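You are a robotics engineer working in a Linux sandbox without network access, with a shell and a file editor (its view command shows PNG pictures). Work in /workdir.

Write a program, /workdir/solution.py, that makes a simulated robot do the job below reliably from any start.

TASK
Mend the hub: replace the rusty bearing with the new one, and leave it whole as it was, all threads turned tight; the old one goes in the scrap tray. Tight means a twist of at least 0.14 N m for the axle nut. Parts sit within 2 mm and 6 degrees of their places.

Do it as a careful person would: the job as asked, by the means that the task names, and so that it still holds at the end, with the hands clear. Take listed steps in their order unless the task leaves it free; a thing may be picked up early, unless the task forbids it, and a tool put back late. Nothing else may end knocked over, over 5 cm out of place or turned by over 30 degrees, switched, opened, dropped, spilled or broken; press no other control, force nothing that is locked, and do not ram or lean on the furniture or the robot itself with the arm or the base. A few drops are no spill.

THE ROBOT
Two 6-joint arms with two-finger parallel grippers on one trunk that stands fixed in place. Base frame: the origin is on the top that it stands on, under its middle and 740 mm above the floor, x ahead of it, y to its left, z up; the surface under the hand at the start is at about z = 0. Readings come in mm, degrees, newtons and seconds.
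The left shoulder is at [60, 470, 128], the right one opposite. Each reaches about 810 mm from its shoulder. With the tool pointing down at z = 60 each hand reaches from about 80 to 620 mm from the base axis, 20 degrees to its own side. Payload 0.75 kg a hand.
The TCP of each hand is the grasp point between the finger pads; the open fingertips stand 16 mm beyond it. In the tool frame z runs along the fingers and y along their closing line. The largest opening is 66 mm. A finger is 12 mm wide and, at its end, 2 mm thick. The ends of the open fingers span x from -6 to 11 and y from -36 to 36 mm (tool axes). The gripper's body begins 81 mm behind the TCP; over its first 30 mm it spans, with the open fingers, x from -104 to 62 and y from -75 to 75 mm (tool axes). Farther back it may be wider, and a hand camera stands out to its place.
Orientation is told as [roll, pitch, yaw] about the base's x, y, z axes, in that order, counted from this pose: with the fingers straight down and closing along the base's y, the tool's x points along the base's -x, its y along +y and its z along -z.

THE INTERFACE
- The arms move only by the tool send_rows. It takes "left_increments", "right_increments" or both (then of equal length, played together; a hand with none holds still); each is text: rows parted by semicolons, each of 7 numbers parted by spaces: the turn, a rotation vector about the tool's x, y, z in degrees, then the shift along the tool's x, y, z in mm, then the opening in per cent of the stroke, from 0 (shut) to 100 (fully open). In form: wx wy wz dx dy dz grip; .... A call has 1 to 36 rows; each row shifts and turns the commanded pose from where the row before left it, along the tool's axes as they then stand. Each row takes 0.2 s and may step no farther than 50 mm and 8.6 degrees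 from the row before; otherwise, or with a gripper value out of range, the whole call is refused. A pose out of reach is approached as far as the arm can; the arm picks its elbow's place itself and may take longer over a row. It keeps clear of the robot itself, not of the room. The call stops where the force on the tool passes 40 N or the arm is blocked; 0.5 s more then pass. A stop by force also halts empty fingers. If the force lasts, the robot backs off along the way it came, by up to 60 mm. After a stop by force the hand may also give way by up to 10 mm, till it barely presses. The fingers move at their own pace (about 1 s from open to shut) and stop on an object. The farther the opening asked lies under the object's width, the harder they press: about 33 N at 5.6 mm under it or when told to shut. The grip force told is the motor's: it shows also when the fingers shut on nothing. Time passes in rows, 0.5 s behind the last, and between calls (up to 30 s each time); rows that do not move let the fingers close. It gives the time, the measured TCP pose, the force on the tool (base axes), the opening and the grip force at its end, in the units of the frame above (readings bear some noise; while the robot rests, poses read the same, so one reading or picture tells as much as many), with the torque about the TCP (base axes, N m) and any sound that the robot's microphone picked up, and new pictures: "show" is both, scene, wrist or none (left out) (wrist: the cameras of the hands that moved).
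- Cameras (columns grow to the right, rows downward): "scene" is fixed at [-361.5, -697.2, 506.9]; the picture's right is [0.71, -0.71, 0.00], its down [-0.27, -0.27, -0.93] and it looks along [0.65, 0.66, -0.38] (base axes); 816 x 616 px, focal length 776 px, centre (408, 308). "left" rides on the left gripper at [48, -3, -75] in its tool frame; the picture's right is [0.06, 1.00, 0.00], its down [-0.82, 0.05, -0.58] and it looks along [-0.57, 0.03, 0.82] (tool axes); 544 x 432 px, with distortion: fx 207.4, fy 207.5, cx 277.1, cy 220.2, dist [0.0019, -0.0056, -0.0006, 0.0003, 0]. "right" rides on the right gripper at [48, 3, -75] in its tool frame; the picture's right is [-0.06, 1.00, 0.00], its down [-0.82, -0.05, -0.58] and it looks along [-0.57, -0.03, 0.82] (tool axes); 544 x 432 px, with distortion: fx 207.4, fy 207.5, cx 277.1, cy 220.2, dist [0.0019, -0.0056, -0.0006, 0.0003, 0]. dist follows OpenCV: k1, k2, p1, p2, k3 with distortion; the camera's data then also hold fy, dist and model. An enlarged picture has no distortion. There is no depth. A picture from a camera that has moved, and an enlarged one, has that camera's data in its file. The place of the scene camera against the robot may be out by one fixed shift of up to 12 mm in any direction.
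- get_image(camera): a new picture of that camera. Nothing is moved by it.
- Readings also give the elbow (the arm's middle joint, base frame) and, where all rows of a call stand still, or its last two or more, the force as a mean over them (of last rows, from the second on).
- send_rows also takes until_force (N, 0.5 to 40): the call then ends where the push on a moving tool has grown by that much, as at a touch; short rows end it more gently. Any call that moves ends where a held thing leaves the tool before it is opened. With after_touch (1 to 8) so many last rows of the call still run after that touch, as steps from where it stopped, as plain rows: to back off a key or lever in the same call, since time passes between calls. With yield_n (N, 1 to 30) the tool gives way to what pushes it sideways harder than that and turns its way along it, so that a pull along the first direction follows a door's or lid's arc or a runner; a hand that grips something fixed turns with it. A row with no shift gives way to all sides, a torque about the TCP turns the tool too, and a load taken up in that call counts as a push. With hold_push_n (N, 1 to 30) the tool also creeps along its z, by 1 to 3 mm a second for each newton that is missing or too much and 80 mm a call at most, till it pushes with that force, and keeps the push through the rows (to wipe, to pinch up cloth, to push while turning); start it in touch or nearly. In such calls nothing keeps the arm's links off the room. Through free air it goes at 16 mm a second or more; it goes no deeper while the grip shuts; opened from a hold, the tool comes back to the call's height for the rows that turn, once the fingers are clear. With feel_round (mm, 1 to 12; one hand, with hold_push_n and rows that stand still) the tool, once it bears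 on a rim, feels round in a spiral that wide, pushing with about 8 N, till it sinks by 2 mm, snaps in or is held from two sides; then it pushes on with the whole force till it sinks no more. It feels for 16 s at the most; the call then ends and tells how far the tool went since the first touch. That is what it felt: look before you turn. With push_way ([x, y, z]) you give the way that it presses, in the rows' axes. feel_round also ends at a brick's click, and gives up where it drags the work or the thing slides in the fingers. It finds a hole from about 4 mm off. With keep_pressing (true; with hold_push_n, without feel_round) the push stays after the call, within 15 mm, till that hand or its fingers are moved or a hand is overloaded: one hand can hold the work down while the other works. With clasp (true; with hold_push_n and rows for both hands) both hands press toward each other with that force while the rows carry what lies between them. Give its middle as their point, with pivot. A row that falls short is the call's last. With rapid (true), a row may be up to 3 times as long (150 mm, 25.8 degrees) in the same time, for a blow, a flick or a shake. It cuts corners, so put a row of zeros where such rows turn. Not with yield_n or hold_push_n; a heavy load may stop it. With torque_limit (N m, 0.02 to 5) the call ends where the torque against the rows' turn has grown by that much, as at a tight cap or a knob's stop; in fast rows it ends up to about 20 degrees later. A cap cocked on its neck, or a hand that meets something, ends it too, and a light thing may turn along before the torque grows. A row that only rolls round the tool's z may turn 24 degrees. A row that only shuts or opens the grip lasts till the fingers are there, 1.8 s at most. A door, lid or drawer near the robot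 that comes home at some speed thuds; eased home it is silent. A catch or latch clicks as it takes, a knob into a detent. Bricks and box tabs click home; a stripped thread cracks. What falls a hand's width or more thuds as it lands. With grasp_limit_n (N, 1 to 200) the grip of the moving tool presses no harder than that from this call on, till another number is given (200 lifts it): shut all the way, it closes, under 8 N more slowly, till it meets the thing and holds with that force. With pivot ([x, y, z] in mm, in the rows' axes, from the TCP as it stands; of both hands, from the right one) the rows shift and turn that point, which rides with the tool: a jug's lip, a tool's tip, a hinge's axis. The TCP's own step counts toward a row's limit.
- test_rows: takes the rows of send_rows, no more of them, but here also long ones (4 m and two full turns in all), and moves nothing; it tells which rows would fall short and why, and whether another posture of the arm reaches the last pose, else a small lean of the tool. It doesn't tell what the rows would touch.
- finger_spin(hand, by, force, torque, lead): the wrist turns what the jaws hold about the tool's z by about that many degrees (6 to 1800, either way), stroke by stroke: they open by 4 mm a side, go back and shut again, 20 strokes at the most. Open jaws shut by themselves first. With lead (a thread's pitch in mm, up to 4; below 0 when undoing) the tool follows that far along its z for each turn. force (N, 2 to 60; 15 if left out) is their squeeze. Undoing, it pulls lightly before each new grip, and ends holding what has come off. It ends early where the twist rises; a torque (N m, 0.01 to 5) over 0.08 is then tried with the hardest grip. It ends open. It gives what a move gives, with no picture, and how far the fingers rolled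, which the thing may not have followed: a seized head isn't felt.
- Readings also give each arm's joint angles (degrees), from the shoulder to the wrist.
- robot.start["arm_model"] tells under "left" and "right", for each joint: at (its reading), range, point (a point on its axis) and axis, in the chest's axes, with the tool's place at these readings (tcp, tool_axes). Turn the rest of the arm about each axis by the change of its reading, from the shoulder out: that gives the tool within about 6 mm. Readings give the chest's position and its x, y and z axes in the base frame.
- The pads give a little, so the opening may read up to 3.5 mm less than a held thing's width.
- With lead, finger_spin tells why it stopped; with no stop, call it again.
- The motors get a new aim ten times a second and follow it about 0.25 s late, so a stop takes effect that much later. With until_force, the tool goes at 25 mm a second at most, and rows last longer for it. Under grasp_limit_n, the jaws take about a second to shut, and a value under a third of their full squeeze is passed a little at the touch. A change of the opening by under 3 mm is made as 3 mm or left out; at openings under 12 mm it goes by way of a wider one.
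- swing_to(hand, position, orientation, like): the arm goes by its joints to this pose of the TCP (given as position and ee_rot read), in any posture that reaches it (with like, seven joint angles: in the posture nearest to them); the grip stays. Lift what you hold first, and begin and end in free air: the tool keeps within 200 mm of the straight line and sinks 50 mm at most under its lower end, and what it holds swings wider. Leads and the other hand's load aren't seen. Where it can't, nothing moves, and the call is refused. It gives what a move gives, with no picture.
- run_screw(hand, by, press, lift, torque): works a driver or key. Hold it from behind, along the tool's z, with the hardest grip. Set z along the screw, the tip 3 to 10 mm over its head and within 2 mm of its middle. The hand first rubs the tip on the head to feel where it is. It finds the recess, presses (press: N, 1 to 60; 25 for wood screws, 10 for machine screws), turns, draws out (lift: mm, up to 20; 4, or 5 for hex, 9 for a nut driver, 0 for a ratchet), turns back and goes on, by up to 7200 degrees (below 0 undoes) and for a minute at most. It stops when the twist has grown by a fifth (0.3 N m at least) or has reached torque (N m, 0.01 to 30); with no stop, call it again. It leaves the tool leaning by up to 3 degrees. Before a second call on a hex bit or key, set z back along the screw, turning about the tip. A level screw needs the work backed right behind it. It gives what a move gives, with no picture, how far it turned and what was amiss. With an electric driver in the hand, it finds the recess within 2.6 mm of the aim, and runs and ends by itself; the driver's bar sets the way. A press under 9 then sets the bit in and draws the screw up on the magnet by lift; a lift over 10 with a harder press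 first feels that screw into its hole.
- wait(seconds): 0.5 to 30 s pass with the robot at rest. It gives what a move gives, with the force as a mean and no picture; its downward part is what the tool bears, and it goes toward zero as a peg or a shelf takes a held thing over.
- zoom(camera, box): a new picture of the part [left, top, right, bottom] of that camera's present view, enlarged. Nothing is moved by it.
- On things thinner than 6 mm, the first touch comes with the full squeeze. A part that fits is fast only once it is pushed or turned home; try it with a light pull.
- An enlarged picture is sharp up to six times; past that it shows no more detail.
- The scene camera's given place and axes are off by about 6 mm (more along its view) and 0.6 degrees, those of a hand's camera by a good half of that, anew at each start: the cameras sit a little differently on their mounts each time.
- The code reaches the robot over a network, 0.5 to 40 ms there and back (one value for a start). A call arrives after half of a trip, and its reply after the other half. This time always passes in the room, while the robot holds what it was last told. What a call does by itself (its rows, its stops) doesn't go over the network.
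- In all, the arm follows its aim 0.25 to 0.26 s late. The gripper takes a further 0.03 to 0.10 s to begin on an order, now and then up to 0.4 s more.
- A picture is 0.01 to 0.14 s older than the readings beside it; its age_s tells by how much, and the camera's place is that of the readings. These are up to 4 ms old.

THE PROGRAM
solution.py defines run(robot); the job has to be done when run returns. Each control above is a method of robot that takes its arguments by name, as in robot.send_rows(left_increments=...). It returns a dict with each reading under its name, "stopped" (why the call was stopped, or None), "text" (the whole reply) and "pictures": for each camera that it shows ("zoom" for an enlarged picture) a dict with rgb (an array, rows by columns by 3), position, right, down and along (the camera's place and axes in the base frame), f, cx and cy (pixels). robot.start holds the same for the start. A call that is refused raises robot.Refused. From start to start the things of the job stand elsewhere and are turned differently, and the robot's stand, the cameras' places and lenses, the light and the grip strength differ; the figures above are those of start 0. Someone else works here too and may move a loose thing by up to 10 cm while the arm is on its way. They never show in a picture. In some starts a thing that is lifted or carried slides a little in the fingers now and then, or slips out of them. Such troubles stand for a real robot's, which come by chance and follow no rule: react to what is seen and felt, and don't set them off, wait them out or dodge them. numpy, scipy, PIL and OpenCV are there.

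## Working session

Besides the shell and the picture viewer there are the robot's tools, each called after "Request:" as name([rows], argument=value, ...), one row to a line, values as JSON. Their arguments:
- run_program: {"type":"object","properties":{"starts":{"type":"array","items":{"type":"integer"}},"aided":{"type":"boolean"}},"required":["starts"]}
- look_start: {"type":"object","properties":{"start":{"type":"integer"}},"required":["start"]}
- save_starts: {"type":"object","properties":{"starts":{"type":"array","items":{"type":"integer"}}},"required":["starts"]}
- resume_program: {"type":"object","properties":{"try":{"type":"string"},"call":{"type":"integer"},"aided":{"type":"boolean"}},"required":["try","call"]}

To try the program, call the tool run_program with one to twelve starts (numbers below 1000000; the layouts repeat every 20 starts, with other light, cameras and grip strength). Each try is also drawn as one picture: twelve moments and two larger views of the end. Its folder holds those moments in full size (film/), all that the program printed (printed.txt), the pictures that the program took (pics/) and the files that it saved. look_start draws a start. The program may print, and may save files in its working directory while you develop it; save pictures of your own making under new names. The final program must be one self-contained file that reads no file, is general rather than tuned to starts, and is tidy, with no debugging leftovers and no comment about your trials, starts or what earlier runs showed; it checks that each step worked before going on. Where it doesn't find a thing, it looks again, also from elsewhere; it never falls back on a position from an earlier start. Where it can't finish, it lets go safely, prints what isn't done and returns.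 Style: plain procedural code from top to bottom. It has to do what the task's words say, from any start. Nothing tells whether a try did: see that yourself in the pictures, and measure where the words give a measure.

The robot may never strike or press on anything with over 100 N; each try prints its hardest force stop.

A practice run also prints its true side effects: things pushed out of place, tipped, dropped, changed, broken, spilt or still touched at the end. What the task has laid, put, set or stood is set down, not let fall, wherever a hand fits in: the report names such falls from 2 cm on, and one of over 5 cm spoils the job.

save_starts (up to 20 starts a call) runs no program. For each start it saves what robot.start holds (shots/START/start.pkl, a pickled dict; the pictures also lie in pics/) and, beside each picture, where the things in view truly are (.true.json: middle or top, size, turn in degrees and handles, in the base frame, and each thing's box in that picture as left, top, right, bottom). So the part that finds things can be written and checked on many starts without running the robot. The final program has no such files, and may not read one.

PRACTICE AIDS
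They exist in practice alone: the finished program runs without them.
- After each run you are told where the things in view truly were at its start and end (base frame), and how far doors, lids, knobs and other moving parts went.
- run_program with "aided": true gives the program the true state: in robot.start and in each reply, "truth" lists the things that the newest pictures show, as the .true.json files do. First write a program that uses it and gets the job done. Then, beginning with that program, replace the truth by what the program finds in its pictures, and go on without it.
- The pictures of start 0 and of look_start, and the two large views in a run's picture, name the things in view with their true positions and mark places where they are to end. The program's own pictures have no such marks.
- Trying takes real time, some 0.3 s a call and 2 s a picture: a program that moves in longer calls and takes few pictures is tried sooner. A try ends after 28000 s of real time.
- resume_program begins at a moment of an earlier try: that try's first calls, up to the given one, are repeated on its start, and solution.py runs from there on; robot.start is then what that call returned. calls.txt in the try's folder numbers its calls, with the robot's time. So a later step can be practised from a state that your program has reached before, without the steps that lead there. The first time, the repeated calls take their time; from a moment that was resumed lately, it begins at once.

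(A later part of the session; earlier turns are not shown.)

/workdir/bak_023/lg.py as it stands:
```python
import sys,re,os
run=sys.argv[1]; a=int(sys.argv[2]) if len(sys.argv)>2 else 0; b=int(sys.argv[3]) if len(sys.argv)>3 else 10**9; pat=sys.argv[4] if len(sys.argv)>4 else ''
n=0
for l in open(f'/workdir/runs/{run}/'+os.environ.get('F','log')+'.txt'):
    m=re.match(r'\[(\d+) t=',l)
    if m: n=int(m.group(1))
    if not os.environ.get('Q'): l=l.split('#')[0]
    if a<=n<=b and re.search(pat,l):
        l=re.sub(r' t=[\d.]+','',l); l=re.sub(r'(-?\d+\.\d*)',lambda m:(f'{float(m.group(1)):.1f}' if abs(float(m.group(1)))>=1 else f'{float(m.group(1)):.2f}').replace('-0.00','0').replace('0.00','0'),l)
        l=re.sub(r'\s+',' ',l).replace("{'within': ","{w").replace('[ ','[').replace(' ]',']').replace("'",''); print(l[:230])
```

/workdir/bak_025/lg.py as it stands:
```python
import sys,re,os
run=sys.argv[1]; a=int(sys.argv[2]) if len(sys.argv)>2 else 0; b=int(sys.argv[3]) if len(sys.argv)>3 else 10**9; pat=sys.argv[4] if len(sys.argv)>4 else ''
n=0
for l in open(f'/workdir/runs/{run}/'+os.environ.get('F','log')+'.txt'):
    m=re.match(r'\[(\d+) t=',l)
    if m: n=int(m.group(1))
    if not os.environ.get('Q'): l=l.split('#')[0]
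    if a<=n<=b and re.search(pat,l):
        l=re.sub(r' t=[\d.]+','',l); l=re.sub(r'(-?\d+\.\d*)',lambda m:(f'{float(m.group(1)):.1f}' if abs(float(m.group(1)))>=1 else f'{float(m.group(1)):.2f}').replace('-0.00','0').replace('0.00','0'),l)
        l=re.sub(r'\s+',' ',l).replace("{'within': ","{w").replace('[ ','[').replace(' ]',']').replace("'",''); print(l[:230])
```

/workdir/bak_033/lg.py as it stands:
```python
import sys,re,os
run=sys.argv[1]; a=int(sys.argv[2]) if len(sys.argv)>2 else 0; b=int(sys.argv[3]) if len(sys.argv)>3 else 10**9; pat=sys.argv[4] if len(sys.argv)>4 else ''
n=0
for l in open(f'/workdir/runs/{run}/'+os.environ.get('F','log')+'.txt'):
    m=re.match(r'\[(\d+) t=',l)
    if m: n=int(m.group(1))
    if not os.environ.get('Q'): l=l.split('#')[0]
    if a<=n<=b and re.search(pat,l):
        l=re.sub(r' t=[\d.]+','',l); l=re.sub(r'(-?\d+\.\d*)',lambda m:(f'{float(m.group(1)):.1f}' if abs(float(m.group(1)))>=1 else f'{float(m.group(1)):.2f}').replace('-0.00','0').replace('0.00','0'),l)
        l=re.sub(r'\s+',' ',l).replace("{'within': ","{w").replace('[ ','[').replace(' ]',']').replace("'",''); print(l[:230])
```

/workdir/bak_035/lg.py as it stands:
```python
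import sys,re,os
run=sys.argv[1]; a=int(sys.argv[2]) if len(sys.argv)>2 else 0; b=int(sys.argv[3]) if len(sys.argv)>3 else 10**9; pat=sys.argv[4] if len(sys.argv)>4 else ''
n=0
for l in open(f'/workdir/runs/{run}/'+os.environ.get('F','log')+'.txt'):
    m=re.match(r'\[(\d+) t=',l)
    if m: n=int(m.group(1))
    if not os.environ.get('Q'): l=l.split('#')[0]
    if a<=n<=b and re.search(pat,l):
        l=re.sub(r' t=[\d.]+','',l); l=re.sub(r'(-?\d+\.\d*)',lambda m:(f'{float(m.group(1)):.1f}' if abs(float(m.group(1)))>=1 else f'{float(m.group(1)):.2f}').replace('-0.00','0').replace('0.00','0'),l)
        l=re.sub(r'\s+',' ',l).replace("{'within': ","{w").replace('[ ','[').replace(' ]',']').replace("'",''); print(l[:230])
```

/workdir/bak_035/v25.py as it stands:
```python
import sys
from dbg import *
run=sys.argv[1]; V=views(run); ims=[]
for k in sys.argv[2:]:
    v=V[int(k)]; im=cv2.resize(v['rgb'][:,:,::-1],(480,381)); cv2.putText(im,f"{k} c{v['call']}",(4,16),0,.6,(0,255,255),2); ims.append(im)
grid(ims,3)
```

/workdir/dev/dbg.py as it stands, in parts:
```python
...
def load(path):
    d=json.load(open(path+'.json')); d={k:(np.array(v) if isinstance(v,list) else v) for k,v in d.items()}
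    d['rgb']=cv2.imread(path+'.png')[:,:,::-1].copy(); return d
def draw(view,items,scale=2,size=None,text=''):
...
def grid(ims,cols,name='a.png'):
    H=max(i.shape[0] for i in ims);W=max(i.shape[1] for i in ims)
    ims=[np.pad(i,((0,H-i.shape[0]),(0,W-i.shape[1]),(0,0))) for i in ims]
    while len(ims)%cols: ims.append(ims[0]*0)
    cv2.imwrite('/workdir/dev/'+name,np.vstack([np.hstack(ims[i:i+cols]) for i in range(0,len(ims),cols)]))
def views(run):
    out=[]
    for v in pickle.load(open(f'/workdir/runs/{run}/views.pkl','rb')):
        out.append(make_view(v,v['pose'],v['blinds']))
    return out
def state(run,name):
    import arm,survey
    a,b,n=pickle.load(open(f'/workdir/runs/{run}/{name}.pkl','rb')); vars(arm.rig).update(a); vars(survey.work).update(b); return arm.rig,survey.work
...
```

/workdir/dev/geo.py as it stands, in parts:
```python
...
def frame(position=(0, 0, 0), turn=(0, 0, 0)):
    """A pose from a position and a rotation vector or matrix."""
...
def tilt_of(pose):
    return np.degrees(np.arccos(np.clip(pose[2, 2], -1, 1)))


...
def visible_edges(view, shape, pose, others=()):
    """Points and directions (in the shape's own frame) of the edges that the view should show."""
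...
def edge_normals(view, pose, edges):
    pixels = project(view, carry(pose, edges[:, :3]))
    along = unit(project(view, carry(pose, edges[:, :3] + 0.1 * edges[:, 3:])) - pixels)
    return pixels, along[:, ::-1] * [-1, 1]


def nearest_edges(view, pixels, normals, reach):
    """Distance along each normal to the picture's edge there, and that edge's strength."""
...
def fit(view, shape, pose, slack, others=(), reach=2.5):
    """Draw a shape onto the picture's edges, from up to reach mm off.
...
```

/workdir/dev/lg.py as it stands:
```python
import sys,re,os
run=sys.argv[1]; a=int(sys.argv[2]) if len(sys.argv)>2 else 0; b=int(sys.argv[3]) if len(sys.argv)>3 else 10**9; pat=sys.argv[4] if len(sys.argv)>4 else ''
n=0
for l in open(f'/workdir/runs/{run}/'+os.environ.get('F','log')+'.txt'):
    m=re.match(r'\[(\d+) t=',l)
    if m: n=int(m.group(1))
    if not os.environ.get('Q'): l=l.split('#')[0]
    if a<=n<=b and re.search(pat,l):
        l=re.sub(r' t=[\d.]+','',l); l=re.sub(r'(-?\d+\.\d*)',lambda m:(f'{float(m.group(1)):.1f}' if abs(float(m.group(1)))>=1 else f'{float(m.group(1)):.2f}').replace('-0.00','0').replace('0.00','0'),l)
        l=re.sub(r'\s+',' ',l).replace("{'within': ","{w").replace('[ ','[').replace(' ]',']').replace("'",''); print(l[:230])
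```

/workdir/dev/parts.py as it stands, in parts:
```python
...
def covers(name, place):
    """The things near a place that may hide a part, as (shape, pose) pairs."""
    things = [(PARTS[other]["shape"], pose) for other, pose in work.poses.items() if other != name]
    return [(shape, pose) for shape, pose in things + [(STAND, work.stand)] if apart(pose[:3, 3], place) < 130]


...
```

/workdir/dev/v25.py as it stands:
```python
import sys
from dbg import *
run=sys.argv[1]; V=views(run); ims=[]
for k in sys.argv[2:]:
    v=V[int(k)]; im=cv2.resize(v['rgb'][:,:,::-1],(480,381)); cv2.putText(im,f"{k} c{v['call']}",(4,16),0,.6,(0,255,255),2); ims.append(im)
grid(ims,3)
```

```bash
cd /workdir/dev; python lg.py 035_start387 938 1002 'choose_grip|measure |creep|move|set_grip|PRINT' | cut -c1-210 | tail -42; echo; python lg.py 035_start391 470 545 'choose_grip|measure |creep|set_grip \(0|PRINT' | cut -c1-210 | head -20; echo;  python lg.py 035_start383 780 820 'choose_grip|measure |creep|set_grip \(0|PRINT' | cut -c1-210 | head -20
```

```text
[939] move ([171.5 -195.5 155.0 0 0 -112.1], 6) -> 0 | tool [170.6 -195.8 156.7 -0.27 -0.61 -112.3] gap 66.0 F [-0.80, 2.3, 3.6] 
[940] measure (washer, 3) {rise: 1.5} -> True 
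[940] choose_grip (washer) -> (66, 74.0, 0, 0) 
[941] move ([169.3 -197.9 151.3 0 0 -106.0], 2.0) -> 0 | tool [170.0 -197.3 153.0 -0.15 -0.25 -106.1] gap 66.0 F [-0.50, 0.40, 3.7] 
[942] measure (washer, 8) -> True 
[943] move ([169.1 -200.7 139.3 0 0 -105.8]) {w1.5} -> 0 | tool [169.1 -200.3 140.2 -0.07 0.03 -105.6] gap 66.0 F [-0.80, 1.6, 4.0] 
[946] creep ([169.1 -200.7 126.0 0 0 -105.8]) {stride: 6, give: 5, free: 3} -> True | tool [169.0 -200.5 126.2 0 0.01 -105.7] gap 66.0 F [-1.2, 1.3, 3.9] 
[947] measure (washer, 3) -> True 
[954] move ([168.8 -202.0 121.8 0 0 -105.6]) {w0.50} -> 6 | tool [169.1 -202.1 121.6 -0.10 0.03 -105.4] gap 66.0 F [0.20, 0.90, -1.7] 
[955] set_grip (0) -> None | tool [169.6 -202.2 121.7 -0.20 0.06 -105.5] gap 14.5 F [0, -0.20, -0.30] 
[955] PRINT washer: the fingers did not get hold of it /thrus 247 -132 2 t0 y166 
[957] set_grip (26.5) -> None | tool [169.6 -202.2 121.7 -0.20 0.06 -105.5] gap 26.5 F [-1.9, -2.0, -2.3] 
[958] move ([169.6 -202.2 155.0 -0.20 0.06 -105.5]) {w8} -> 0 | tool [169.4 -203.0 155.6 -0.40 -0.09 -105.5] gap 26.5 F [-0.60, -0.20, -5.6] 
[959] set_grip (66) -> None | tool [169.2 -203.4 157.3 -0.28 -0.02 -105.5] gap 66.0 F [-0.60, -1.3, -5.0] 
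[960] move ([171.5 -195.5 170.0 0 0 -112.1], 6) -> 0 | tool [171.6 -195.7 169.2 0.16 0.40 -112.1] gap 66.0 F [-2.6, -7.1, -3.0] 
[961] measure (hub, 3) -> True 
[963] move ([171.5 -195.5 170.0 0 0 -112.1], 6) -> 0 | tool [172.1 -194.3 170.4 -0.14 -0.34 -112.2] gap 66.0 F [2.3, 9.5, 2.7] 
[967] move ([168.1 -203.1 190.0 0 0 -112.1], 6) -> 0 | tool [168.9 -202.8 189.8 -0.18 -0.20 -112.6] gap 66.0 F [-0.20, 0.10, -5.3] 
[969] move ([257.3 -121.2 155.0 0 0 -119.5], 6) -> 0 | tool [256.3 -121.7 154.9 0.27 0.68 -119.0] gap 66.0 F [-4.9, -8.3, -2.9] 
[973] choose_grip (washer) -> (66, 196.5, 25, 0) 
[976] move ([260.2 -124.6 40.5 23.2 6.9 16.5], 2.0) -> 1 | tool [259.5 -124.7 38.3 23.4 6.9 16.5] gap 66.0 F [6.7, 8.8, -3.0] 
[977] measure (washer, 8) -> False 
[977] PRINT washer: it is not where it was /thrus 319 -193 2 t0 y178 
[979] set_grip (66) -> None | tool [259.1 -125.2 38.7 23.6 7.1 16.5] gap 66.0 F [-4.2, -3.4, -0.30] 
[980] move ([259.1 -125.2 155.0 23.6 7.1 16.5]) {w8} -> 0 | tool [258.9 -124.9 153.2 23.7 7.2 16.6] gap 66.0 F [-1.2, -0.20, -5.7] 
[981] set_grip (66) -> None | tool [259.0 -124.9 153.8 23.8 7.2 16.6] gap 66.0 F [-0.70, -0.30, -5.3] 
[983] move ([171.5 -195.5 170.0 0 0 -112.1], 6) -> 0 | tool [172.9 -196.9 171.6 -0.18 -0.44 -112.1] gap 66.0 F [5.0, 7.7, 1.8] 
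[984] measure (hub, 3) -> True 
[986] move ([171.5 -195.5 170.0 0 0 -112.1], 6) -> 0 | tool [171.1 -197.6 168.7 -0.02 0.48 -112.2] gap 66.0 F [-1.6, -7.7, -3.4] 
[990] move ([171.5 -195.5 155.0 0 0 -112.1], 6) -> 0 | tool [170.7 -196.0 156.8 -0.34 -0.26 -112.1] gap 66.0 F [1.0, 2.5, 2.8] 
[991] measure (washer, 3) {rise: 1.5} -> True 
[991] choose_grip (washer) -> (66, 75.3, 0, 0) 
[992] move ([169.3 -197.8 150.5 0 0 -104.7], 2.0) -> 0 | tool [169.3 -197.8 151.4 0.04 -0.01 -105.0] gap 66.0 F [-0.30, 0.60, 3.8] 
[993] measure (washer, 8) -> True 
[994] move ([169.4 -200.8 138.5 0 0 -104.4]) {w1.5} -> 0 | tool [169.2 -201.0 138.8 -0.20 -0.07 -104.4] gap 66.0 F [-1.4, 1.5, 3.4] 
[997] creep ([169.4 -200.8 125.2 0 0 -104.4]) {stride: 6, give: 5, free: 3} -> True | tool [170.3 -199.9 125.3 0.10 -0.05 -104.3] gap 66.0 F [-1.6, 1.0, 4.9] 
[998] measure (washer, 3) -> True 
[1000] move ([169.5 -202.3 121.5 0 0 -104.7]) {w0.50} -> 1 | tool [169.8 -202.4 121.4 -0.07 0.11 -104.5] gap 66.0 F [1.3, 1.9, -1.5] 
[1001] set_grip (0) -> None | tool [169.3 -202.3 121.4 -0.07 0.11 -104.5] gap 14.4 F [1.3, 2.2, -0.40] 
[1001] PRINT washer: the fingers did not get hold of it /thrus 319 -193 2 t0 y178 

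[472] choose_grip (washer) -> (66, 74.9, 0, 0) 
[475] measure (washer, 8) -> True 
[479] creep ([179.7 -104.9 128.1 0 0 -104.8]) {stride: 6, give: 5, free: 3} -> True | tool [179.7 -106.0 128.1 0.18 -0.05 -104.9] gap 65.7 F [0.10, 0, 3.9] 
[480] measure (washer, 3) -> True 
[484] set_grip (0) -> None | tool [180.1 -107.0 124.5 -0.20 0.07 -104.5] gap 14.0 F [1.5, 2.8, -0.10] 
[484] PRINT washer: the fingers did not get hold of it /thrus 159 -154 64 t0 y-54 
[490] measure (hub, 3) -> True 
[497] choose_grip (washer) -> (66, 70.6, 0, 0) 
[500] measure (washer, 8) -> True 
[505] creep ([179.6 -105.1 126.9 0 0 -109.2]) {stride: 6, give: 5, free: 3} -> True | tool [179.2 -104.4 127.3 0.23 0.28 -109.4] gap 65.9 F [0.30, 0.40, 3.4] 
[506] measure (washer, 3) -> True 
[512] set_grip (0) -> None | tool [180.0 -106.5 122.6 -0.02 -0.04 -108.6] gap 14.4 F [0.60, 2.8, 0.40] 
[512] PRINT washer: the fingers did not get hold of it /thrus 159 -154 64 t0 y-54 
[518] measure (hub, 3) -> True 
[525] choose_grip (washer) -> (66, 75.0, 0, 0) 
[528] measure (washer, 8) -> True 
[533] creep ([179.9 -104.3 126.4 0 0 -104.8]) {stride: 6, give: 5, free: 3} -> True | tool [181.2 -105.1 126.1 -0.11 0.04 -104.7] gap 65.9 F [1.4, 1.2, 4.5] 
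[534] measure (washer, 3) -> True 
[543] set_grip (0) -> None | tool [180.2 -106.8 123.1 0.02 0.10 -104.9] gap 13.9 F [0.80, 3.2, 0] 
[543] PRINT washer: the fingers did not get hold of it /thrus 159 -154 64 t0 y-54 

[784] measure (washer, 3) {rise: 1.5} -> True 
[784] choose_grip (washer) -> (66, 70.7, 0, 0) 
[786] measure (washer, 8) -> True 
[790] creep ([166.1 -202.4 125.0 0 0 -109.1]) {stride: 6, give: 5, free: 3} -> True | tool [166.1 -202.3 125.1 0.10 0.14 -109.1] gap 65.6 F [0.90, 0.70, 4.2] 
[791] measure (washer, 3) -> True 
[793] set_grip (0) -> None | tool [166.1 -202.9 121.4 -0.05 -0.02 -108.7] gap 14.8 F [-0.10, 0.70, 0.30] 
[793] PRINT washer: the fingers did not get hold of it /thrus 306 -257 4 t179 y-112 
[799] measure (hub, 3) -> True 
[806] measure (washer, 3) {rise: 1.5} -> True 
[806] choose_grip (washer) -> (66, 70.6, 0, 0) 
[808] measure (washer, 8) -> True 
[812] creep ([166.1 -202.5 124.3 0 0 -109.1]) {stride: 6, give: 5, free: 3} -> True | tool [166.0 -202.5 124.3 0.04 -0.05 -109.1] gap 65.8 F [1.6, 2.7, 4.2] 
[813] measure (washer, 3) -> True 
[818] set_grip (0) -> None | tool [165.8 -203.4 120.8 -0.02 0.08 -108.8] gap 14.6 F [0.70, -1.3, 0.40] 
[818] PRINT washer: the fingers did not get hold of it /thrus 306 -257 4 t179 y-112 
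```

```bash
cd /workdir/dev; for r in 387 391 383 388 370; do python lg.py 035_start$r 0 9999 'confirm.*(washer|cap|nut).* (9[0-9]|10[0-9]|11[0-9]|8[0-9])\.[0-9] ' | sed 's/(4, 4, 2, 6, 6, 6)//' | cut -c1-170 | head -5; done; echo; python lg.py 035_start375 690 960 'choose_grip|measure_held|lay_down|PRINT|haul|set_grip \((0|66)\).*gap [2-5]|seek_at' | cut -c1-200
```

```text
[989] confirm ({}, 3.2, 0.75, washer, [168.8 -201.2 105.8 1.5 2.9 120.2], ) -> (4.9, washer, [165.5 -195.8 105.8 3.3 -0.16 120.0]) 
[1035] confirm ({}, 1.3, 0.75, washer, [171.8 -196.6 96.9 -26.3 -0.12 -90.2], ) -> (2.8, washer, [169.7 -197.8 95.1 -31.9 9.0 -92.6]) 
[238] confirm ({}, 0.82, 0.98, axle nut, [197.2 -95.9 81.9 8.8 27.9 -32.9], ) -> (1.4, axle nut, [198.0 -96.1 81.9 9.4 28.9 -39.0]) 
[320] confirm ({}, 1.9, 0.75, axle nut, [236.3 -78.2 12.9 55.2 9.7 89.6], ) -> (2.4, axle nut, [241.2 -84.8 12.7 53.1 17.8 99.6]) 
[470] confirm ({}, 2.5, 0.75, washer, [179.9 -106.2 106.8 1.9 2.9 120.1], ) -> (4.5, washer, [176.0 -101.1 106.9 3.3 0.38 119.9]) 
[495] confirm ({}, 1.8, 0.75, washer, [182.4 -102.7 97.3 -17.4 -30.2 -32.6], ) -> (2.3, washer, [181.3 -101.7 97.3 -20.4 -24.4 -36.0]) 
[581] confirm ({}, 1.8, 0.75, washer, [182.3 -102.7 96.7 -16.4 -30.9 -27.0], ) -> (2.1, washer, [181.4 -102.1 96.9 -23.0 -25.0 -32.2]) 
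[218] confirm ({}, 3.3, 0.75, axle nut, [169.5 -196.8 105.7 26.8 12.7 114.9], ) -> (6.8, axle nut, [170.0 -197.7 105.6 27.1 12.2 114.7]) 
[400] confirm ({}, 1.9, 0.75, washer, [171.7 -104.8 105.1 2.3 6.0 146.2], ) -> (3.9, washer, [167.6 -100.4 105.8 3.2 0.37 145.9]) 
[524] confirm ({}, 1.8, 0.75, washer, [174.3 -100.2 95.8 -12.7 5.5 -114.2], ) -> (2.4, washer, [173.1 -99.7 96.1 -14.5 7.0 -114.4]) 
[524] confirm ({}, 1.7, 0.75, washer, [174.2 -102.0 96.8 -17.0 -30.7 -27.3], ) -> (2.5, washer, [174.6 -100.9 96.3 -16.0 -21.9 -28.9]) 
[81] confirm ({}, 3.4, 0.75, dust cap, [185.9 -104.4 82.6 13.5 -0.41 117.7], ) -> (7.4, dust cap, [186.3 -105.0 83.1 13.2 -0.74 117.2]) 
[759] confirm ({}, 1.4, 0.75, washer, [179.8 -105.5 97.3 -7.6 -35.8 -4.5], ) -> (2.0, washer, [180.2 -103.5 96.8 -9.4 -30.2 -5.6]) 
[801] confirm ({}, 1.2, 0.75, washer, [181.2 -107.3 98.2 -24.5 -23.6 -58.0], ) -> (2.5, washer, [180.0 -104.5 97.6 -22.0 -22.5 -57.8]) 
[1063] confirm ({}, 1.4, 0.75, dust cap, [232.1 -152.0 29.7 -57.2 1.2 88.8], ) -> (0, dust cap, [229.7 -148.8 29.9 -57.3 0.60 89.4]) 

[690] haul (new bearing, [183.8 -149.4 16.6 -1.6 0.46 -111.2]) RAISED INJECTED at r=36 /new b 221 -233 13 t161 y160 
[690] PRINT new bearing: INJECTED at r=36 /new b 221 -233 13 t161 y160 
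[703] seek_at (new bearing, [230.2 -242.1 0], 25) -> True 
[704] choose_grip (new bearing) -> (21.5, -32.9, 0, 1) 
[724] haul (new bearing, [201.1 -378.9 35.0 0 0 -58.4]) -> None | tool [201.7 -376.0 66.2 -0.16 -0.47 -58.6] gap 10.4 F [4.2, 4.7, -0.70] 
[739] lay_down (new bearing, [201.1 -378.9 35.0 0 0 -58.4]) -> None 
[740] PRINT new bearing: it lay awkwardly and has to be gripped anew /new b 213 -368 8 t180 y-42 
[750] seek_at (new bearing, [217.9 -370.6 0], 25) -> True 
[751] choose_grip (new bearing) -> (66, 0.18, -32, 0) 
[764] set_grip (0) -> None | tool [226.8 -372.7 21.2 30.3 -0.20 179.6] gap 43.0 F [2.3, 0.60, 1.5] 
[766] measure_held (new bearing) -> None 
[771] haul (new bearing, [215.8 -373.9 32.4 0 0 -58.4]) -> None | tool [215.5 -372.6 51.5 -0.20 -0.42 -58.2] gap 43.0 F [5.4, 1.4, -1.0] 
[772] measure_held (new bearing) -> None 
[781] lay_down (new bearing, [220.9 -382.4 33.9 17.9 -29.2 -58.4]) -> None 
[782] PRINT new bearing: it lay awkwardly and has to be gripped anew /new b 197 -351 8 t180 y81 
[792] seek_at (new bearing, [203.1 -352.8 0], 25) -> True 
[793] choose_grip (new bearing) -> (66, -3.0, -32, 0) 
[803] set_grip (0) -> None | tool [211.5 -355.4 21.2 30.1 -2.9 174.2] gap 44.0 F [3.0, 0.80, 0.20] 
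[805] measure_held (new bearing) -> None 
[810] haul (new bearing, [215.7 -373.8 31.8 0 0 -58.4]) -> None | tool [216.5 -374.8 50.4 -0.28 -0.46 -58.7] gap 43.7 F [5.9, 0.90, -0.80] 
[811] measure_held (new bearing) -> None 
[821] lay_down (new bearing, [220.6 -381.9 34.2 17.9 -29.2 -58.4]) -> None 
[822] PRINT new bearing: it lay awkwardly and has to be gripped anew /new b 205 -373 21 t108 y-150 
[832] seek_at (new bearing, [213.5 -371.6 0], 25) -> True 
[836] choose_grip (new bearing) -> (66, 117.6, 25, 0) 
[857] set_grip (0) -> None | tool [217.7 -383.7 33.6 11.4 -21.2 -61.6] gap 44.0 F [0, -2.6, 0.40] 
[859] measure_held (new bearing) -> None 
[863] haul (new bearing, [218.1 -377.8 33.4 0 0 -58.4]) -> None | tool [219.7 -376.0 62.1 -0.55 -0.93 -58.7] gap 44.0 F [1.0, -1.9, -5.2] 
[864] measure_held (new bearing) -> None 
[873] lay_down (new bearing, [223.2 -386.0 29.0 23.0 -37.4 -58.4]) -> None 
[874] PRINT new bearing: it lay awkwardly and has to be gripped anew /new b 193 -341 8 t180 y-144 
[884] seek_at (new bearing, [198.2 -342.1 0], 25) -> True 
[885] choose_grip (new bearing) -> (66, -11.5, -32, 0) 
[898] set_grip (0) -> None | tool [206.2 -346.3 21.6 29.6 -7.6 165.6] gap 43.4 F [0.30, 0.40, -0.30] 
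[900] measure_held (new bearing) -> None 
[905] haul (new bearing, [216.3 -374.8 32.0 0 0 -58.4]) -> None | tool [215.7 -374.1 49.3 -0.11 -0.39 -58.8] gap 43.4 F [5.1, 1.4, -0.30] 
[906] measure_held (new bearing) -> None 
[916] lay_down (new bearing, [221.2 -382.9 33.0 17.9 -29.1 -58.4]) -> None 
[917] PRINT new bearing: it lay awkwardly and has to be gripped anew /new b 212 -368 20 t111 y14 
[927] seek_at (new bearing, [206.2 -354.1 0], 25) -> True 
[928] choose_grip (new bearing) -> (66, 109.6, -32, 0) 
[941] set_grip (0) -> None | tool [204.3 -347.5 21.4 -8.8 29.0 -73.1] gap 44.0 F [-1.9, -3.4, 0.70] 
[943] measure_held (new bearing) -> None 
[947] haul (new bearing, [215.9 -374.3 31.7 0 0 -58.4]) -> None | tool [213.5 -374.6 47.8 0.31 -0.06 -58.0] gap 44.0 F [4.5, 4.4, -1.3] 
[948] measure_held (new bearing) -> None 
[957] lay_down (new bearing, [220.9 -382.3 33.0 18.0 -29.2 -58.4]) -> None 
[958] PRINT new bearing: it lay awkwardly and has to be gripped anew /new b 209 -371 21 t108 y24 
```

```bash
cd /workdir/dev; python lg.py 035_start375 829 837 | grep -v locate | cut -c1-200; python lg.py 035_start373 329 347 'choose|confirm|seek' | cut -c1-200;  python lg.py 035_start373 479 500 'choose|confirm|seek' | cut -c1-200; python lg.py 035_start370 749 832 'strangers|perched|seek_at|PRINT|recogn' | cut -c1-150 | head -20; python lg.py 035_start392 1240 1300 'choose|measure|lower_on|PRINT|STOP|creep|move' | cut -c1-200
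```

```text
[829] move ([213.5 -371.6 155.0 0 0 -147.4], 6) -> 0 | tool [214.5 -370.6 155.8 -0.12 0.01 -147.4] gap 66.0 F [1.7, -0.80, 3.1] 
[830] view 126 
[831] roll (70) -> None | tool [214.3 -370.3 153.5 0.19 0.29 142.9] gap 66.0 F [0.90, 0, 2.2] 
[832] view 127 
[832] confirm ({}, 3.8, 1, new bearing, [216.4 -381.5 22.5 25.7 -48.0 -151.8], (4, 4, 1, 0.40, 0.40, 6)) -> (4.0, new bearing, [217.5 -382.3 21.9 25.2 -48.2 -152.4]) 
[832] redness . -> 0.05 
[832] seek_at (new bearing, [213.5 -371.6 0], 25) -> True 
[832] find (new bearing, [220.6 -377.5 22.4]) -> None 
[833] in_reach ([216.2 -379.8 32.3 0 0 -62.4]) -> False 
[834] in_reach ([216.2 -379.8 32.3 0 0 -62.4]) -> False 
[835] in_reach ([212.8 -373.3 29.7 -14.1 26.9 -62.4]) -> False 
[836] in_reach ([218.9 -385.1 31.4 11.2 -21.4 -62.4]) -> True 
[836] choose_grip (new bearing) -> (66, 117.6, 25, 0) 
[837] roll (-166.3) -> None | tool [213.7 -370.4 153.2 0.23 0.51 -51.7] gap 66.0 F [1.9, -0.40, 0.80] 
[335] seek_on_spindle (washer) -> False 
[339] confirm ({}, 2.1, 0.75, washer, [168.4 -95.5 103.2 0.52 12.1 -176.3], (4, 4, 2, 6, 6, 6)) -> (2.5, washer, [166.5 -94.9 103.8 -1.2 12.8 -176.0]) 
[339] confirm ({}, 1.9, 0.75, washer, [170.5 -94.8 96.7 -14.6 -31.5 -24.5], (4, 4, 2, 6, 6, 6)) -> (3.3, washer, [169.4 -93.2 96.7 -17.3 -24.4 -27.5]) 
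[339] seek_cocked (washer) -> False 
[345] confirm ({}, 3.7, 0.75, washer, [176.4 -121.5 78.3 13.3 -44.8 10.8], (4, 4, 2, 6, 6, 6)) -> (7.3, washer, [176.6 -122.6 79.0 13.6 -45.1 11.1]) 
[345] confirm ({}, 1.5, 0.75, washer, [177.2 -122.7 76.6 -19.4 27.1 -144.9], (4, 4, 2, 6, 6, 6)) -> (0, washer, [177.8 -124.2 76.3 -18.0 28.5 -146.1]) 
[345] confirm ({}, 1.1, 0.75, washer, [177.1 -122.6 67.8 -11.2 31.8 -179.2], (4, 4, 2, 6, 6, 6)) -> (0, washer, [180.5 -125.0 68.2 -16.0 31.4 -176.2]) 
[345] seek_at (washer, [185.0 -121.6 63.7], 25) -> True 
[347] choose_grip (washer) RAISED the fingers cannot get at it /thrus 181 -131 79 t56 y-108 
[485] seek_on_spindle (outer bearing) -> False 
[489] confirm ({}, 1.1, 0.75, outer bearing, [165.0 -101.5 108.8 12.3 8.3 125.0], (4, 4, 2, 6, 6, 6)) -> (1.4, outer bearing, [159.4 -95.1 110.6 12.3 10.6 126.4]) 
[489] confirm ({}, 1.1, 0.75, outer bearing, [169.4 -94.0 102.5 -11.8 -22.8 -29.8], (4, 4, 2, 6, 6, 6)) -> (0, outer bearing, [164.1 -88.9 105.0 -8.4 -21.6 -30.4]) 
[489] seek_cocked (outer bearing) -> False 
[495] confirm ({}, 3.2, 1, outer bearing, [129.1 -222.8 -0.49 0.01 0.05 2.2], (4, 4, 1, 0.40, 0.40, 6)) -> (6.5, outer bearing, [129.5 -223.3 -0.76 -0.07 -0.05 -0.66]) 
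[495] confirm ({}, 2.3, 0.75, outer bearing, [129.5 -224.6 3.2 -3.3 5.9 -140.5], (4, 4, 2, 6, 6, 6)) -> (4.1, outer bearing, [129.3 -223.2 2.3 -1.7 0.22 -145.5]) 
[495] confirm ({}, 1.6, 0.75, outer bearing, [125.3 -227.2 22.2 -18.7 -21.3 133.9], (4, 4, 2, 6, 6, 6)) -> (2.8, outer bearing, [125.3 -226.7 21.3 -21.2 -16.8 134.0]) 
[495] confirm ({}, 1.4, 0.75, outer bearing, [126.4 -227.7 22.1 -13.5 -23.2 145.3], (4, 4, 2, 6, 6, 6)) -> (1.8, outer bearing, [126.2 -227.3 21.7 -16.2 -19.5 142.6]) 
[495] confirm ({}, 1.2, 0.75, outer bearing, [126.6 -220.2 8.2 8.4 -19.8 20.3], (4, 4, 2, 6, 6, 6)) -> (1.3, outer bearing, [128.1 -220.2 7.2 3.7 -13.4 20.3]) 
[495] seek_at (outer bearing, [137.5 -210.6 0], 25) -> True 
[499] choose_grip (outer bearing) RAISED the fingers cannot get at it /small 132 -229 8 t0 y-122 
[749] PRINT washer: INJECTED at r=56 /thrus 198 -206 2 t0 y-62 
[761] strangers . -> ([201.8 -210.4 0]) 
[761] perched . -> () 
[765] seek_at (washer, [201.8 -210.4 0], 25) -> False 
[767] strangers . -> ([202.3 -209.4 0]) 
[767] perched . -> () 
[769] strangers . -> ([201.6 -209.9 0], [253.6 -92.4 0]) 
[769] perched . -> ([215.1 -101.4 63.7]) 
[773] seek_at (washer, [215.1 -101.4 63.7], 25) -> False 
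[775] seek_at (washer, [253.6 -92.4 0], 25) -> False 
[777] strangers . -> ([201.8 -209.9 0]) 
[777] perched . -> () 
[779] strangers . -> ([203.8 -203.0 0]) 
[779] perched . -> () 
[781] strangers . -> () 
[781] perched . -> ([213.1 -95.9 63.7]) 
[783] strangers . -> () 
[783] perched . -> () 
[785] strangers . -> ([202.1 -209.1 0]) 
[785] perched . -> () 
[1241] move ([275.5 -472.4 155.0 0 0 179.3], 6) -> 0 | tool [278.5 -470.5 156.3 0 -0.19 179.2] gap 65.9 F [0.30, 1.7, 2.8] 
[1245] choose_grip (dust cap) -> (66, 52.5, 0, 0) 
[1247] move ([275.7 -478.0 76.6 0 0 -127.5], 2.0) -> 0 | tool [273.9 -477.0 77.5 -0.17 0.19 -127.5] gap 65.9 F [0.50, 1.5, 3.5] 
[1248] measure (dust cap, 8) -> True 
[1249] move ([276.3 -475.9 64.7 0 0 -127.5]) {w1.5} -> 0 | tool [276.4 -476.7 64.6 -0.19 0.03 -127.6] gap 65.9 F [1.0, -0.90, 3.4] 
[1256] creep ([276.3 -475.9 25.5 0 0 -127.5]) {stride: 6, give: 5, free: 3} -> True | tool [277.4 -475.7 25.6 -0.13 0 -127.3] gap 65.9 F [0.20, 1.9, 3.4] 
[1257] measure (dust cap, 3) -> True 
[1260] move ([276.8 -475.6 22.6 0 0 -127.1]) {w0.50} -> 2 | tool [276.9 -475.6 22.7 0.03 -0.08 -127.0] gap 65.9 F [0.40, 1.6, 0.70] 
[1262] move ([277.1 -475.7 47.8 0.03 -0.08 -126.8]) {w8} -> 0 | tool [277.6 -477.7 48.0 0.06 -0.15 -127.0] gap 55.0 F [0.60, 1.2, -5.0] 
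[1263] measure_held (dust cap) -> None 
[1265] measure_held (dust cap) -> None 
[1271] move ([173.9 -194.2 139.8 -1.3 -2.7 -112.5]) {w0.50} -> 5 | tool [174.6 -194.5 140.2 -1.5 -2.7 -112.7] gap 53.9 F [-0.30, -0.70, -2.4] 
[1283] creep ([173.9 -194.2 94.8 -1.3 -2.7 -112.5]) {give: 3.5, twist: 6} -> False | tool [175.3 -193.2 115.9 -1.6 -3.4 -111.8] gap 53.9 F [0.20, 1.0, 11.8] 
[1283] lower_on (dust cap) -> 6.6 
[1299] STOPPED stopped in row 3 (right hand): the force on the tool passed its limit at 41 N (the readings are from after the stop); the commanded pose is now the measured one 
[1299] PRINT dust cap: it did not snap home /dust 179 -192 102 t13 y124 
```

```bash
cd /workdir/dev; cat > v33.py <<'E'
import sys,glob,pickle,numpy as np
for d in sorted(glob.glob('/workdir/runs/'+sys.argv[1]+'*')):
    V=pickle.load(open(d+'/views.pkl','rb')); last={}
    for v in V:
        for k in ('leaflet','scrap tray'):
            t=v['truth'].get(k)
            if t and abs(t['centre'][1])<450:
                c=np.array(t['centre'])
                if k in last and np.linalg.norm(c-last[k][0])>2.5: print(d[-12:],k,last[k][1],v['call'],last[k][0],c)
                last[k]=(c,v['call'])
E
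python v33.py 035; python v33.py 034;  grep -h "lower_on (dust" /workdir/runs/0{29,30,34,35}*/log.txt | awk '{print $NF}' | sort -n | tr '\n' ' '; python lg.py 035_start370 761 810 'confirm|seek_at' | cut -c1-170; python v25.py 035_start370 $(python - <<'E'
import pickle
V=pickle.load(open('/workdir/runs/035_start370/views.pkl','rb')); print(*[i for i,v in enumerate(V) if v['call'] in (763,765)])
E
)
```

```text
035_start373 scrap tray 716 722 [205. 130.  14.] [206. 141.  14.]
035_start373 leaflet 1236 1242 [428.  -9. 133.] [448.  -4. 133.]
034_start373 scrap tray 1151 1160 [205. 130.  14.] [205. 134.  14.]
034_start376 scrap tray 671 715 [205. 130.  14.] [205. 136.  14.]
y-98 y106 y119 y17 y98 0.94 0.96 1.11 1.26 1.27 1.34 1.38 1.40 1.42 1.42 1.46 1.59 1.65 1.68 1.72 1.73 1.79 1.80 1.98 2.02 2.09 2.11 2.15 2.19 2.41 2.51 2.80 6.64 [765] confirm ({}, 2.1, 1, washer, [202.1 -210.8 -0.53 -0.05 -0.02 0.40], (4, 4, 1, 0.40, 0.40, 6)) -> (3.6, washer, [203.1 -211.1 -0.75 -0.06 -0.04 3.6]) 
[765] seek_at (washer, [201.8 -210.4 0], 25) -> False 
[773] confirm ({}, 0.95, 1, axle nut, [196.8 -101.7 63.7 -0.02 0.02 20.9], (4, 4, 1, 0.40, 0.40, 6)) -> (0, axle nut, [196.8 -101.7 63.7 -0.02 0.02 12.9]) 
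[773] confirm ({}, 0.91, 0.75, washer, [189.9 -104.9 78.5 -37.8 23.0 -120.8], (4, 4, 2, 6, 6, 6)) -> (1.9, washer, [188.6 -109.2 78.7 -38.6 23.2 -120.6]) 
[773] confirm ({}, 0.86, 0.75, washer, [189.1 -125.0 82.5 -18.6 49.1 -160.0], (4, 4, 2, 6, 6, 6)) -> (0, washer, [189.6 -123.9 82.5 -20.6 48.8 -158.1]) 
[773] seek_at (washer, [215.1 -101.4 63.7], 25) -> False 
[775] seek_at (washer, [253.6 -92.4 0], 25) -> False 
[801] confirm ({}, 1.9, 0.75, washer, [181.9 -105.0 95.9 -7.9 8.0 -122.9], (4, 4, 2, 6, 6, 6)) -> (2.5, washer, [183.1 -105.0 94.3 -2.0 5.8 -124.5]) 
[801] confirm ({}, 1.2, 0.75, washer, [181.2 -107.3 98.2 -24.5 -23.6 -58.0], (4, 4, 2, 6, 6, 6)) -> (2.5, washer, [180.0 -104.5 97.6 -22.0 -22.5 -57.8]) 
[809] confirm ({}, 1.6, 1, washer, [202.2 -210.1 -0.38 -0.04 -0.04 -1.4], (4, 4, 1, 0.40, 0.40, 6)) -> (3.0, washer, [203.1 -211.1 -0.58 -0.05 -0.06 1.4]) 
[809] confirm ({}, 1.4, 0.75, washer, [201.8 -211.2 8.5 -16.5 -21.0 -42.0], (4, 4, 2, 6, 6, 6)) -> (0, washer, [201.3 -210.6 8.6 -19.3 -7.8 -46.5]) 
[809] confirm ({}, 0.90, 0.75, washer, [200.7 -212.1 14.3 -11.2 -25.0 -5.0], (4, 4, 2, 6, 6, 6)) -> (0, washer, [200.2 -210.2 14.3 -10.1 -13.5 -4.6]) 
[809] seek_at (washer, [202.2 -209.6 0], 25) -> False 
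```

View /workdir/dev/a.png

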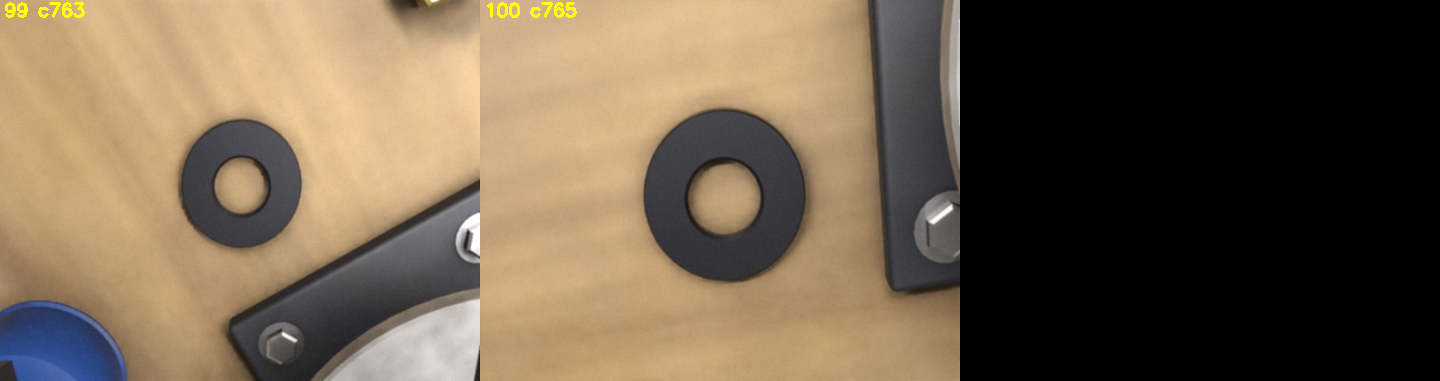

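```bash
cd /workdir/dev; cat > v34.py <<'E'
from dbg import *
from job import *
run='035_start370'; state(run,'s9'); work.poses.pop('washer'); V=views(run); ims=[]
for k in (99,100):
    v=V[k]; p=frame((202.6,-211,-0.5)); oth=covers('washer',p[:3,3])
    q,s,n=fit(v,WASHER,p,[4,4,1,.4,.4,6],oth); print(s,n,q[:3,3]); 
    q2,s,n=fit(v,WASHER,p,[4,4,5,2,2,6],oth); print(s,n,q2[:3,3],tilt_of(q2))
    e=visible_edges(v,WASHER,q,oth); px,nn=edge_normals(v,q,e); off,st=nearest_edges(v,px,nn,3); r=np.hypot(e[:,0],e[:,1]); sc=v['f']/np.linalg.norm(q[:3,3]-v['pose'][:3,3])
    sg=np.sign(((px-px.mean(0))*nn).sum(1))
    print(sc,'outer',np.percentile((off*sg/sc)[r>15],[10,50,90]),'inner',np.percentile((off*sg/sc)[r<15],[10,50,90]))
    ims.append(draw(v,[(WASHER,q)],2.5,size=600))
grid(ims,2)
E
python v34.py;  python lg.py 035_start373 1228 1243 'move|seek|choose|confirm|PRINT' | cut -c1-190
```

```text
0.6354166666666666 96 [ 202.14 -210.82   -0.68]
0.6041666666666666 96 [ 202.27 -210.54   -2.19] 0.8945378350115881
3.2081820989872014 outer [-0.24 -0.17  0.  ] inner [0.05 0.25 0.39]
0.59375 96 [ 203.08 -211.09   -0.75]
0.6145833333333334 96 [ 203.34 -211.11   -2.01] 0.47865699265259415
4.313051339097315 outer [-0.28 -0.15 -0.08] inner [-0.5   0.24  0.36]
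[1229] move ([127.7 45.5 155.0 0 0 -97.5], 6) -> 0 | tool [126.9 47.0 153.3 0.05 0.55 -97.1] gap 65.9 F [-2.4, -16.5, -5.4] 
[1230] seek_at (outer bearing, [152.8 236.4 0], 25) -> False 
[1231] move ([252.4 -21.1 230.0 0 0 -113.2], 6) -> 0 | tool [253.8 -20.6 226.7 -0.01 -0.11 -113.5] gap 65.9 F [0.70, 1.6, -4.7] 
[1233] move ([235.2 -67.2 155.0 0 0 -113.5], 6) -> 0 | tool [234.0 -67.3 155.9 -0.09 -0.11 -113.7] gap 65.9 F [4.8, 12.3, 0.90] 
[1236] confirm ({}, 2.6, 1, outer bearing, [217.4 -59.8 15.2 49.7 22.4 114.2], (4, 4, 1, 0.40, 0.40, 6)) -> (3.1, outer bearing, [212.6 -54.2 15.2 47.7 26.2 118.8]) 
[1236] confirm ({}, 2.0, 0.75, outer bearing, [227.1 -47.7 23.1 47.3 26.9 -60.3], (4, 4, 2, 6, 6, 6)) -> (2.6, outer bearing, [227.2 -47.5 23.1 43.4 34.9 -51.7]) 
[1236] confirm ({}, 1.7, 0.75, outer bearing, [238.7 -92.7 19.5 -57.2 2.3 -92.3], (4, 4, 2, 6, 6, 6)) -> (0, outer bearing, [238.7 -92.7 19.5 -57.2 2.3 -92.3]) 
[1236] confirm ({}, 1.7, 0.75, outer bearing, [222.6 -76.3 15.4 54.2 9.2 100.0], (4, 4, 2, 6, 6, 6)) -> (0, outer bearing, [222.6 -76.3 15.4 54.2 9.2 100.0]) 
[1236] seek_at (outer bearing, [235.2 -67.2 0], 25) -> True 
[1237] choose_grip (outer bearing) -> (66, 28.8, -32, 0) 
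[1238] move ([255.0 -30.9 155.0 26.6 14.6 -151.2]) {w6} -> 0 | tool [254.0 -31.2 158.8 25.6 13.4 -152.3] gap 65.9 F [-11.4, -17.4, -4.7] 
[1241] move ([255.0 -30.9 70.8 26.6 14.6 -151.2], 2.0) -> 2 | tool [253.3 -31.0 70.5 26.5 14.8 -150.9] gap 65.9 F [-9.3, -12.2, 1.2] 
[1242] PRINT outer bearing: it is not where it was /small -75 -96 -722 t73 y-25 
```

View /workdir/dev/a.png

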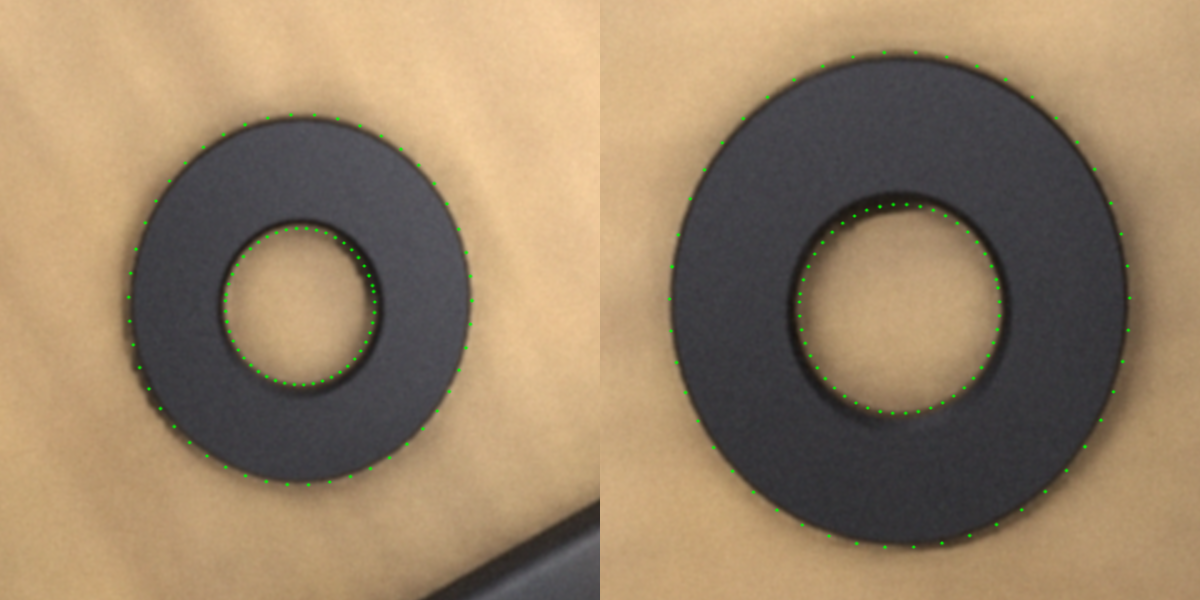

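```bash
cd /workdir/dev; cat > v35.py <<'E'
import re,glob,sys,numpy as np,collections
S=collections.defaultdict(list)
for d in sorted(sum((glob.glob('/workdir/runs/'+p+'_*') for p in sys.argv[1:]),[])):
    try: L=open(d+'/log.txt').read().split('\n')
    except: continue
    for a,b in zip(L,L[1:]):
        m=re.search(r'locate \(([a-z ]+),.*-> \(\[(.*)\], ([\d.]+), [-\d.]+\)',a); k=re.search(r'\] (measure|measure_held) ',b)
        if m and k:
            z=float(m[2].split()[2]); S[m[1],'held' if 'held' in k[1] else 'spindle' if z>38 else 'table'].append(float(m[3]))
for k in sorted(S): print(k,len(S[k]),np.percentile(S[k],[0,3,10,25,50,90]).round(2))
E
python v35.py 029 030 034 035; cat > v36.py <<'E'
from dbg import *
from job import *
import glob,os,re
R=[]
for d in sorted(glob.glob('/workdir/runs/0[23][059]_start[23]*')):
    run=os.path.basename(d)
    if run[:3] not in('029','030','035'): continue
    L=open(d+'/log.txt').read().split('\n'); V=None; rows={'table':[],'spindle':[]}
    for a,b,c in zip(L,L[1:],L[2:]):
        m=re.search(r'locate \(washer,.*-> \(\[(.*)\], ([\d.]+), [-\d.]+\)',b)
        if m and '] measure (' in c and ' view ' in a and float(m[2])>.45:
            V=V or views(run); v=V[int(a.split()[-1])]; x=np.array(m[1].split(),float)
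            if np.abs(x[3:5]).max()>4: continue
            q=fit(v,WASHER,frame(x[:3],(-x[4],x[3],0)),[1,1,.4,1,1,6],reach=1)[0]
            e=visible_edges(v,WASHER,q); px,nn=edge_normals(v,q,e); sc=v['f']/np.linalg.norm(q[:3,3]-v['pose'][:3,3]); off,st=nearest_edges(v,px,nn,.7*sc); r=np.hypot(e[:,0],e[:,1])
            sg=np.sign(((px-px.mean(0))*nn).sum(1)); rows['table' if x[2]<30 else 'spindle'].append([np.median((off*sg/sc)[r>15]),np.median((off*sg/sc)[r<15])])
    if rows['table']: print(run,np.median(rows['table'],0),np.median(rows['spindle'],0))
E
python v36.py
```

```text
('axle nut', 'held') 108 [0.24 0.62 0.8  0.86 0.92 0.98]
('axle nut', 'spindle') 130 [0.   0.78 0.88 0.96 0.99 1.  ]
('axle nut', 'table') 142 [0.   0.53 0.7  0.84 0.93 0.98]
('dust cap', 'held') 117 [0.58 0.61 0.76 0.9  0.93 0.97]
('dust cap', 'spindle') 112 [0.63 0.69 0.88 0.92 0.94 0.96]
('dust cap', 'table') 136 [0.04 0.57 0.88 0.92 0.94 0.97]
('hub', 'held') 93 [0.61 0.65 0.68 0.73 0.78 0.83]
('hub', 'spindle') 247 [0.58 0.6  0.67 0.7  0.74 0.82]
('hub', 'table') 96 [0.07 0.66 0.7  0.72 0.76 0.82]
('new bearing', 'held') 101 [0.34 0.64 0.66 0.71 0.74 0.9 ]
('new bearing', 'spindle') 30 [0.85 0.85 0.86 0.87 0.88 0.91]
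('new bearing', 'table') 157 [0.   0.44 0.55 0.6  0.67 0.87]
('outer bearing', 'held') 112 [0.41 0.58 0.69 0.73 0.75 0.81]
('outer bearing', 'spindle') 110 [0.37 0.59 0.71 0.8  0.85 0.92]
('outer bearing', 'table') 152 [0.   0.4  0.62 0.7  0.74 0.81]
('rusty bearing', 'held') 31 [0.74 0.74 0.74 0.77 0.8  0.84]
('rusty bearing', 'spindle') 74 [0.53 0.56 0.6  0.68 0.76 0.83]
('rusty bearing', 'table') 49 [0.54 0.55 0.59 0.62 0.65 0.9 ]
('washer', 'held') 99 [0.2  0.71 0.84 0.88 0.91 0.96]
('washer', 'spindle') 166 [0.46 0.52 0.57 0.64 0.77 0.89]
('washer', 'table') 131 [0.   0.27 0.62 0.86 0.93 0.96]
029_start246 [-0.01  0.03] [ 0.06 -0.03]
029_start303 [-0.01  0.05] [ 0.01 -0.  ]
029_start304 [-0.02  0.04] [ 0.07 -0.03]
029_start307 [-0.01  0.03] [ 0.01 -0.06]
029_start308 [-0.    0.04] [0.02 0.  ]
029_start309 [-0.02  0.04] [0.05 0.02]
029_start311 [-0.    0.02] [ 0.1  -0.04]
029_start312 [-0.03  0.04] [ 0.04 -0.06]
029_start314 [-0.05  0.08] [ 0.03 -0.03]
029_start317 [-0.01  0.04] [ 0.06 -0.07]
029_start318 [-0.    0.06] [ 0.02 -0.23]
030_start305 [-0.02  0.05] [0.05 0.01]
030_start321 [-0.02  0.06] [ 0.15 -0.04]
030_start322 [-0.07  0.07] [ 0.01 -0.09]
030_start330 [-0.11  0.02] [ 0.07 -0.01]
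030_start333 [-0.01  0.04] [ 0.02 -0.05]
030_start336 [-0.04  0.04] [ 0.05 -0.02]
035_start370 [-0.04  0.06] [ 0.02 -0.01]
035_start373 [0.03 0.04] [ 0.04 -0.03]
035_start375 [-0.    0.12] [0.02 0.02]
035_start383 [0.   0.03] [ 0.03 -0.02]
035_start386 [-0.    0.04] [ 0.11 -0.01]
035_start387 [-0.02  0.04] [ 0.01 -0.07]
035_start388 [-0.05  0.06] [ 0.03 -0.01]
035_start392 [-0.02  0.05] [ 0.03 -0.08]
035_start399 [-0.02  0.07] [ 0.05 -0.02]
```

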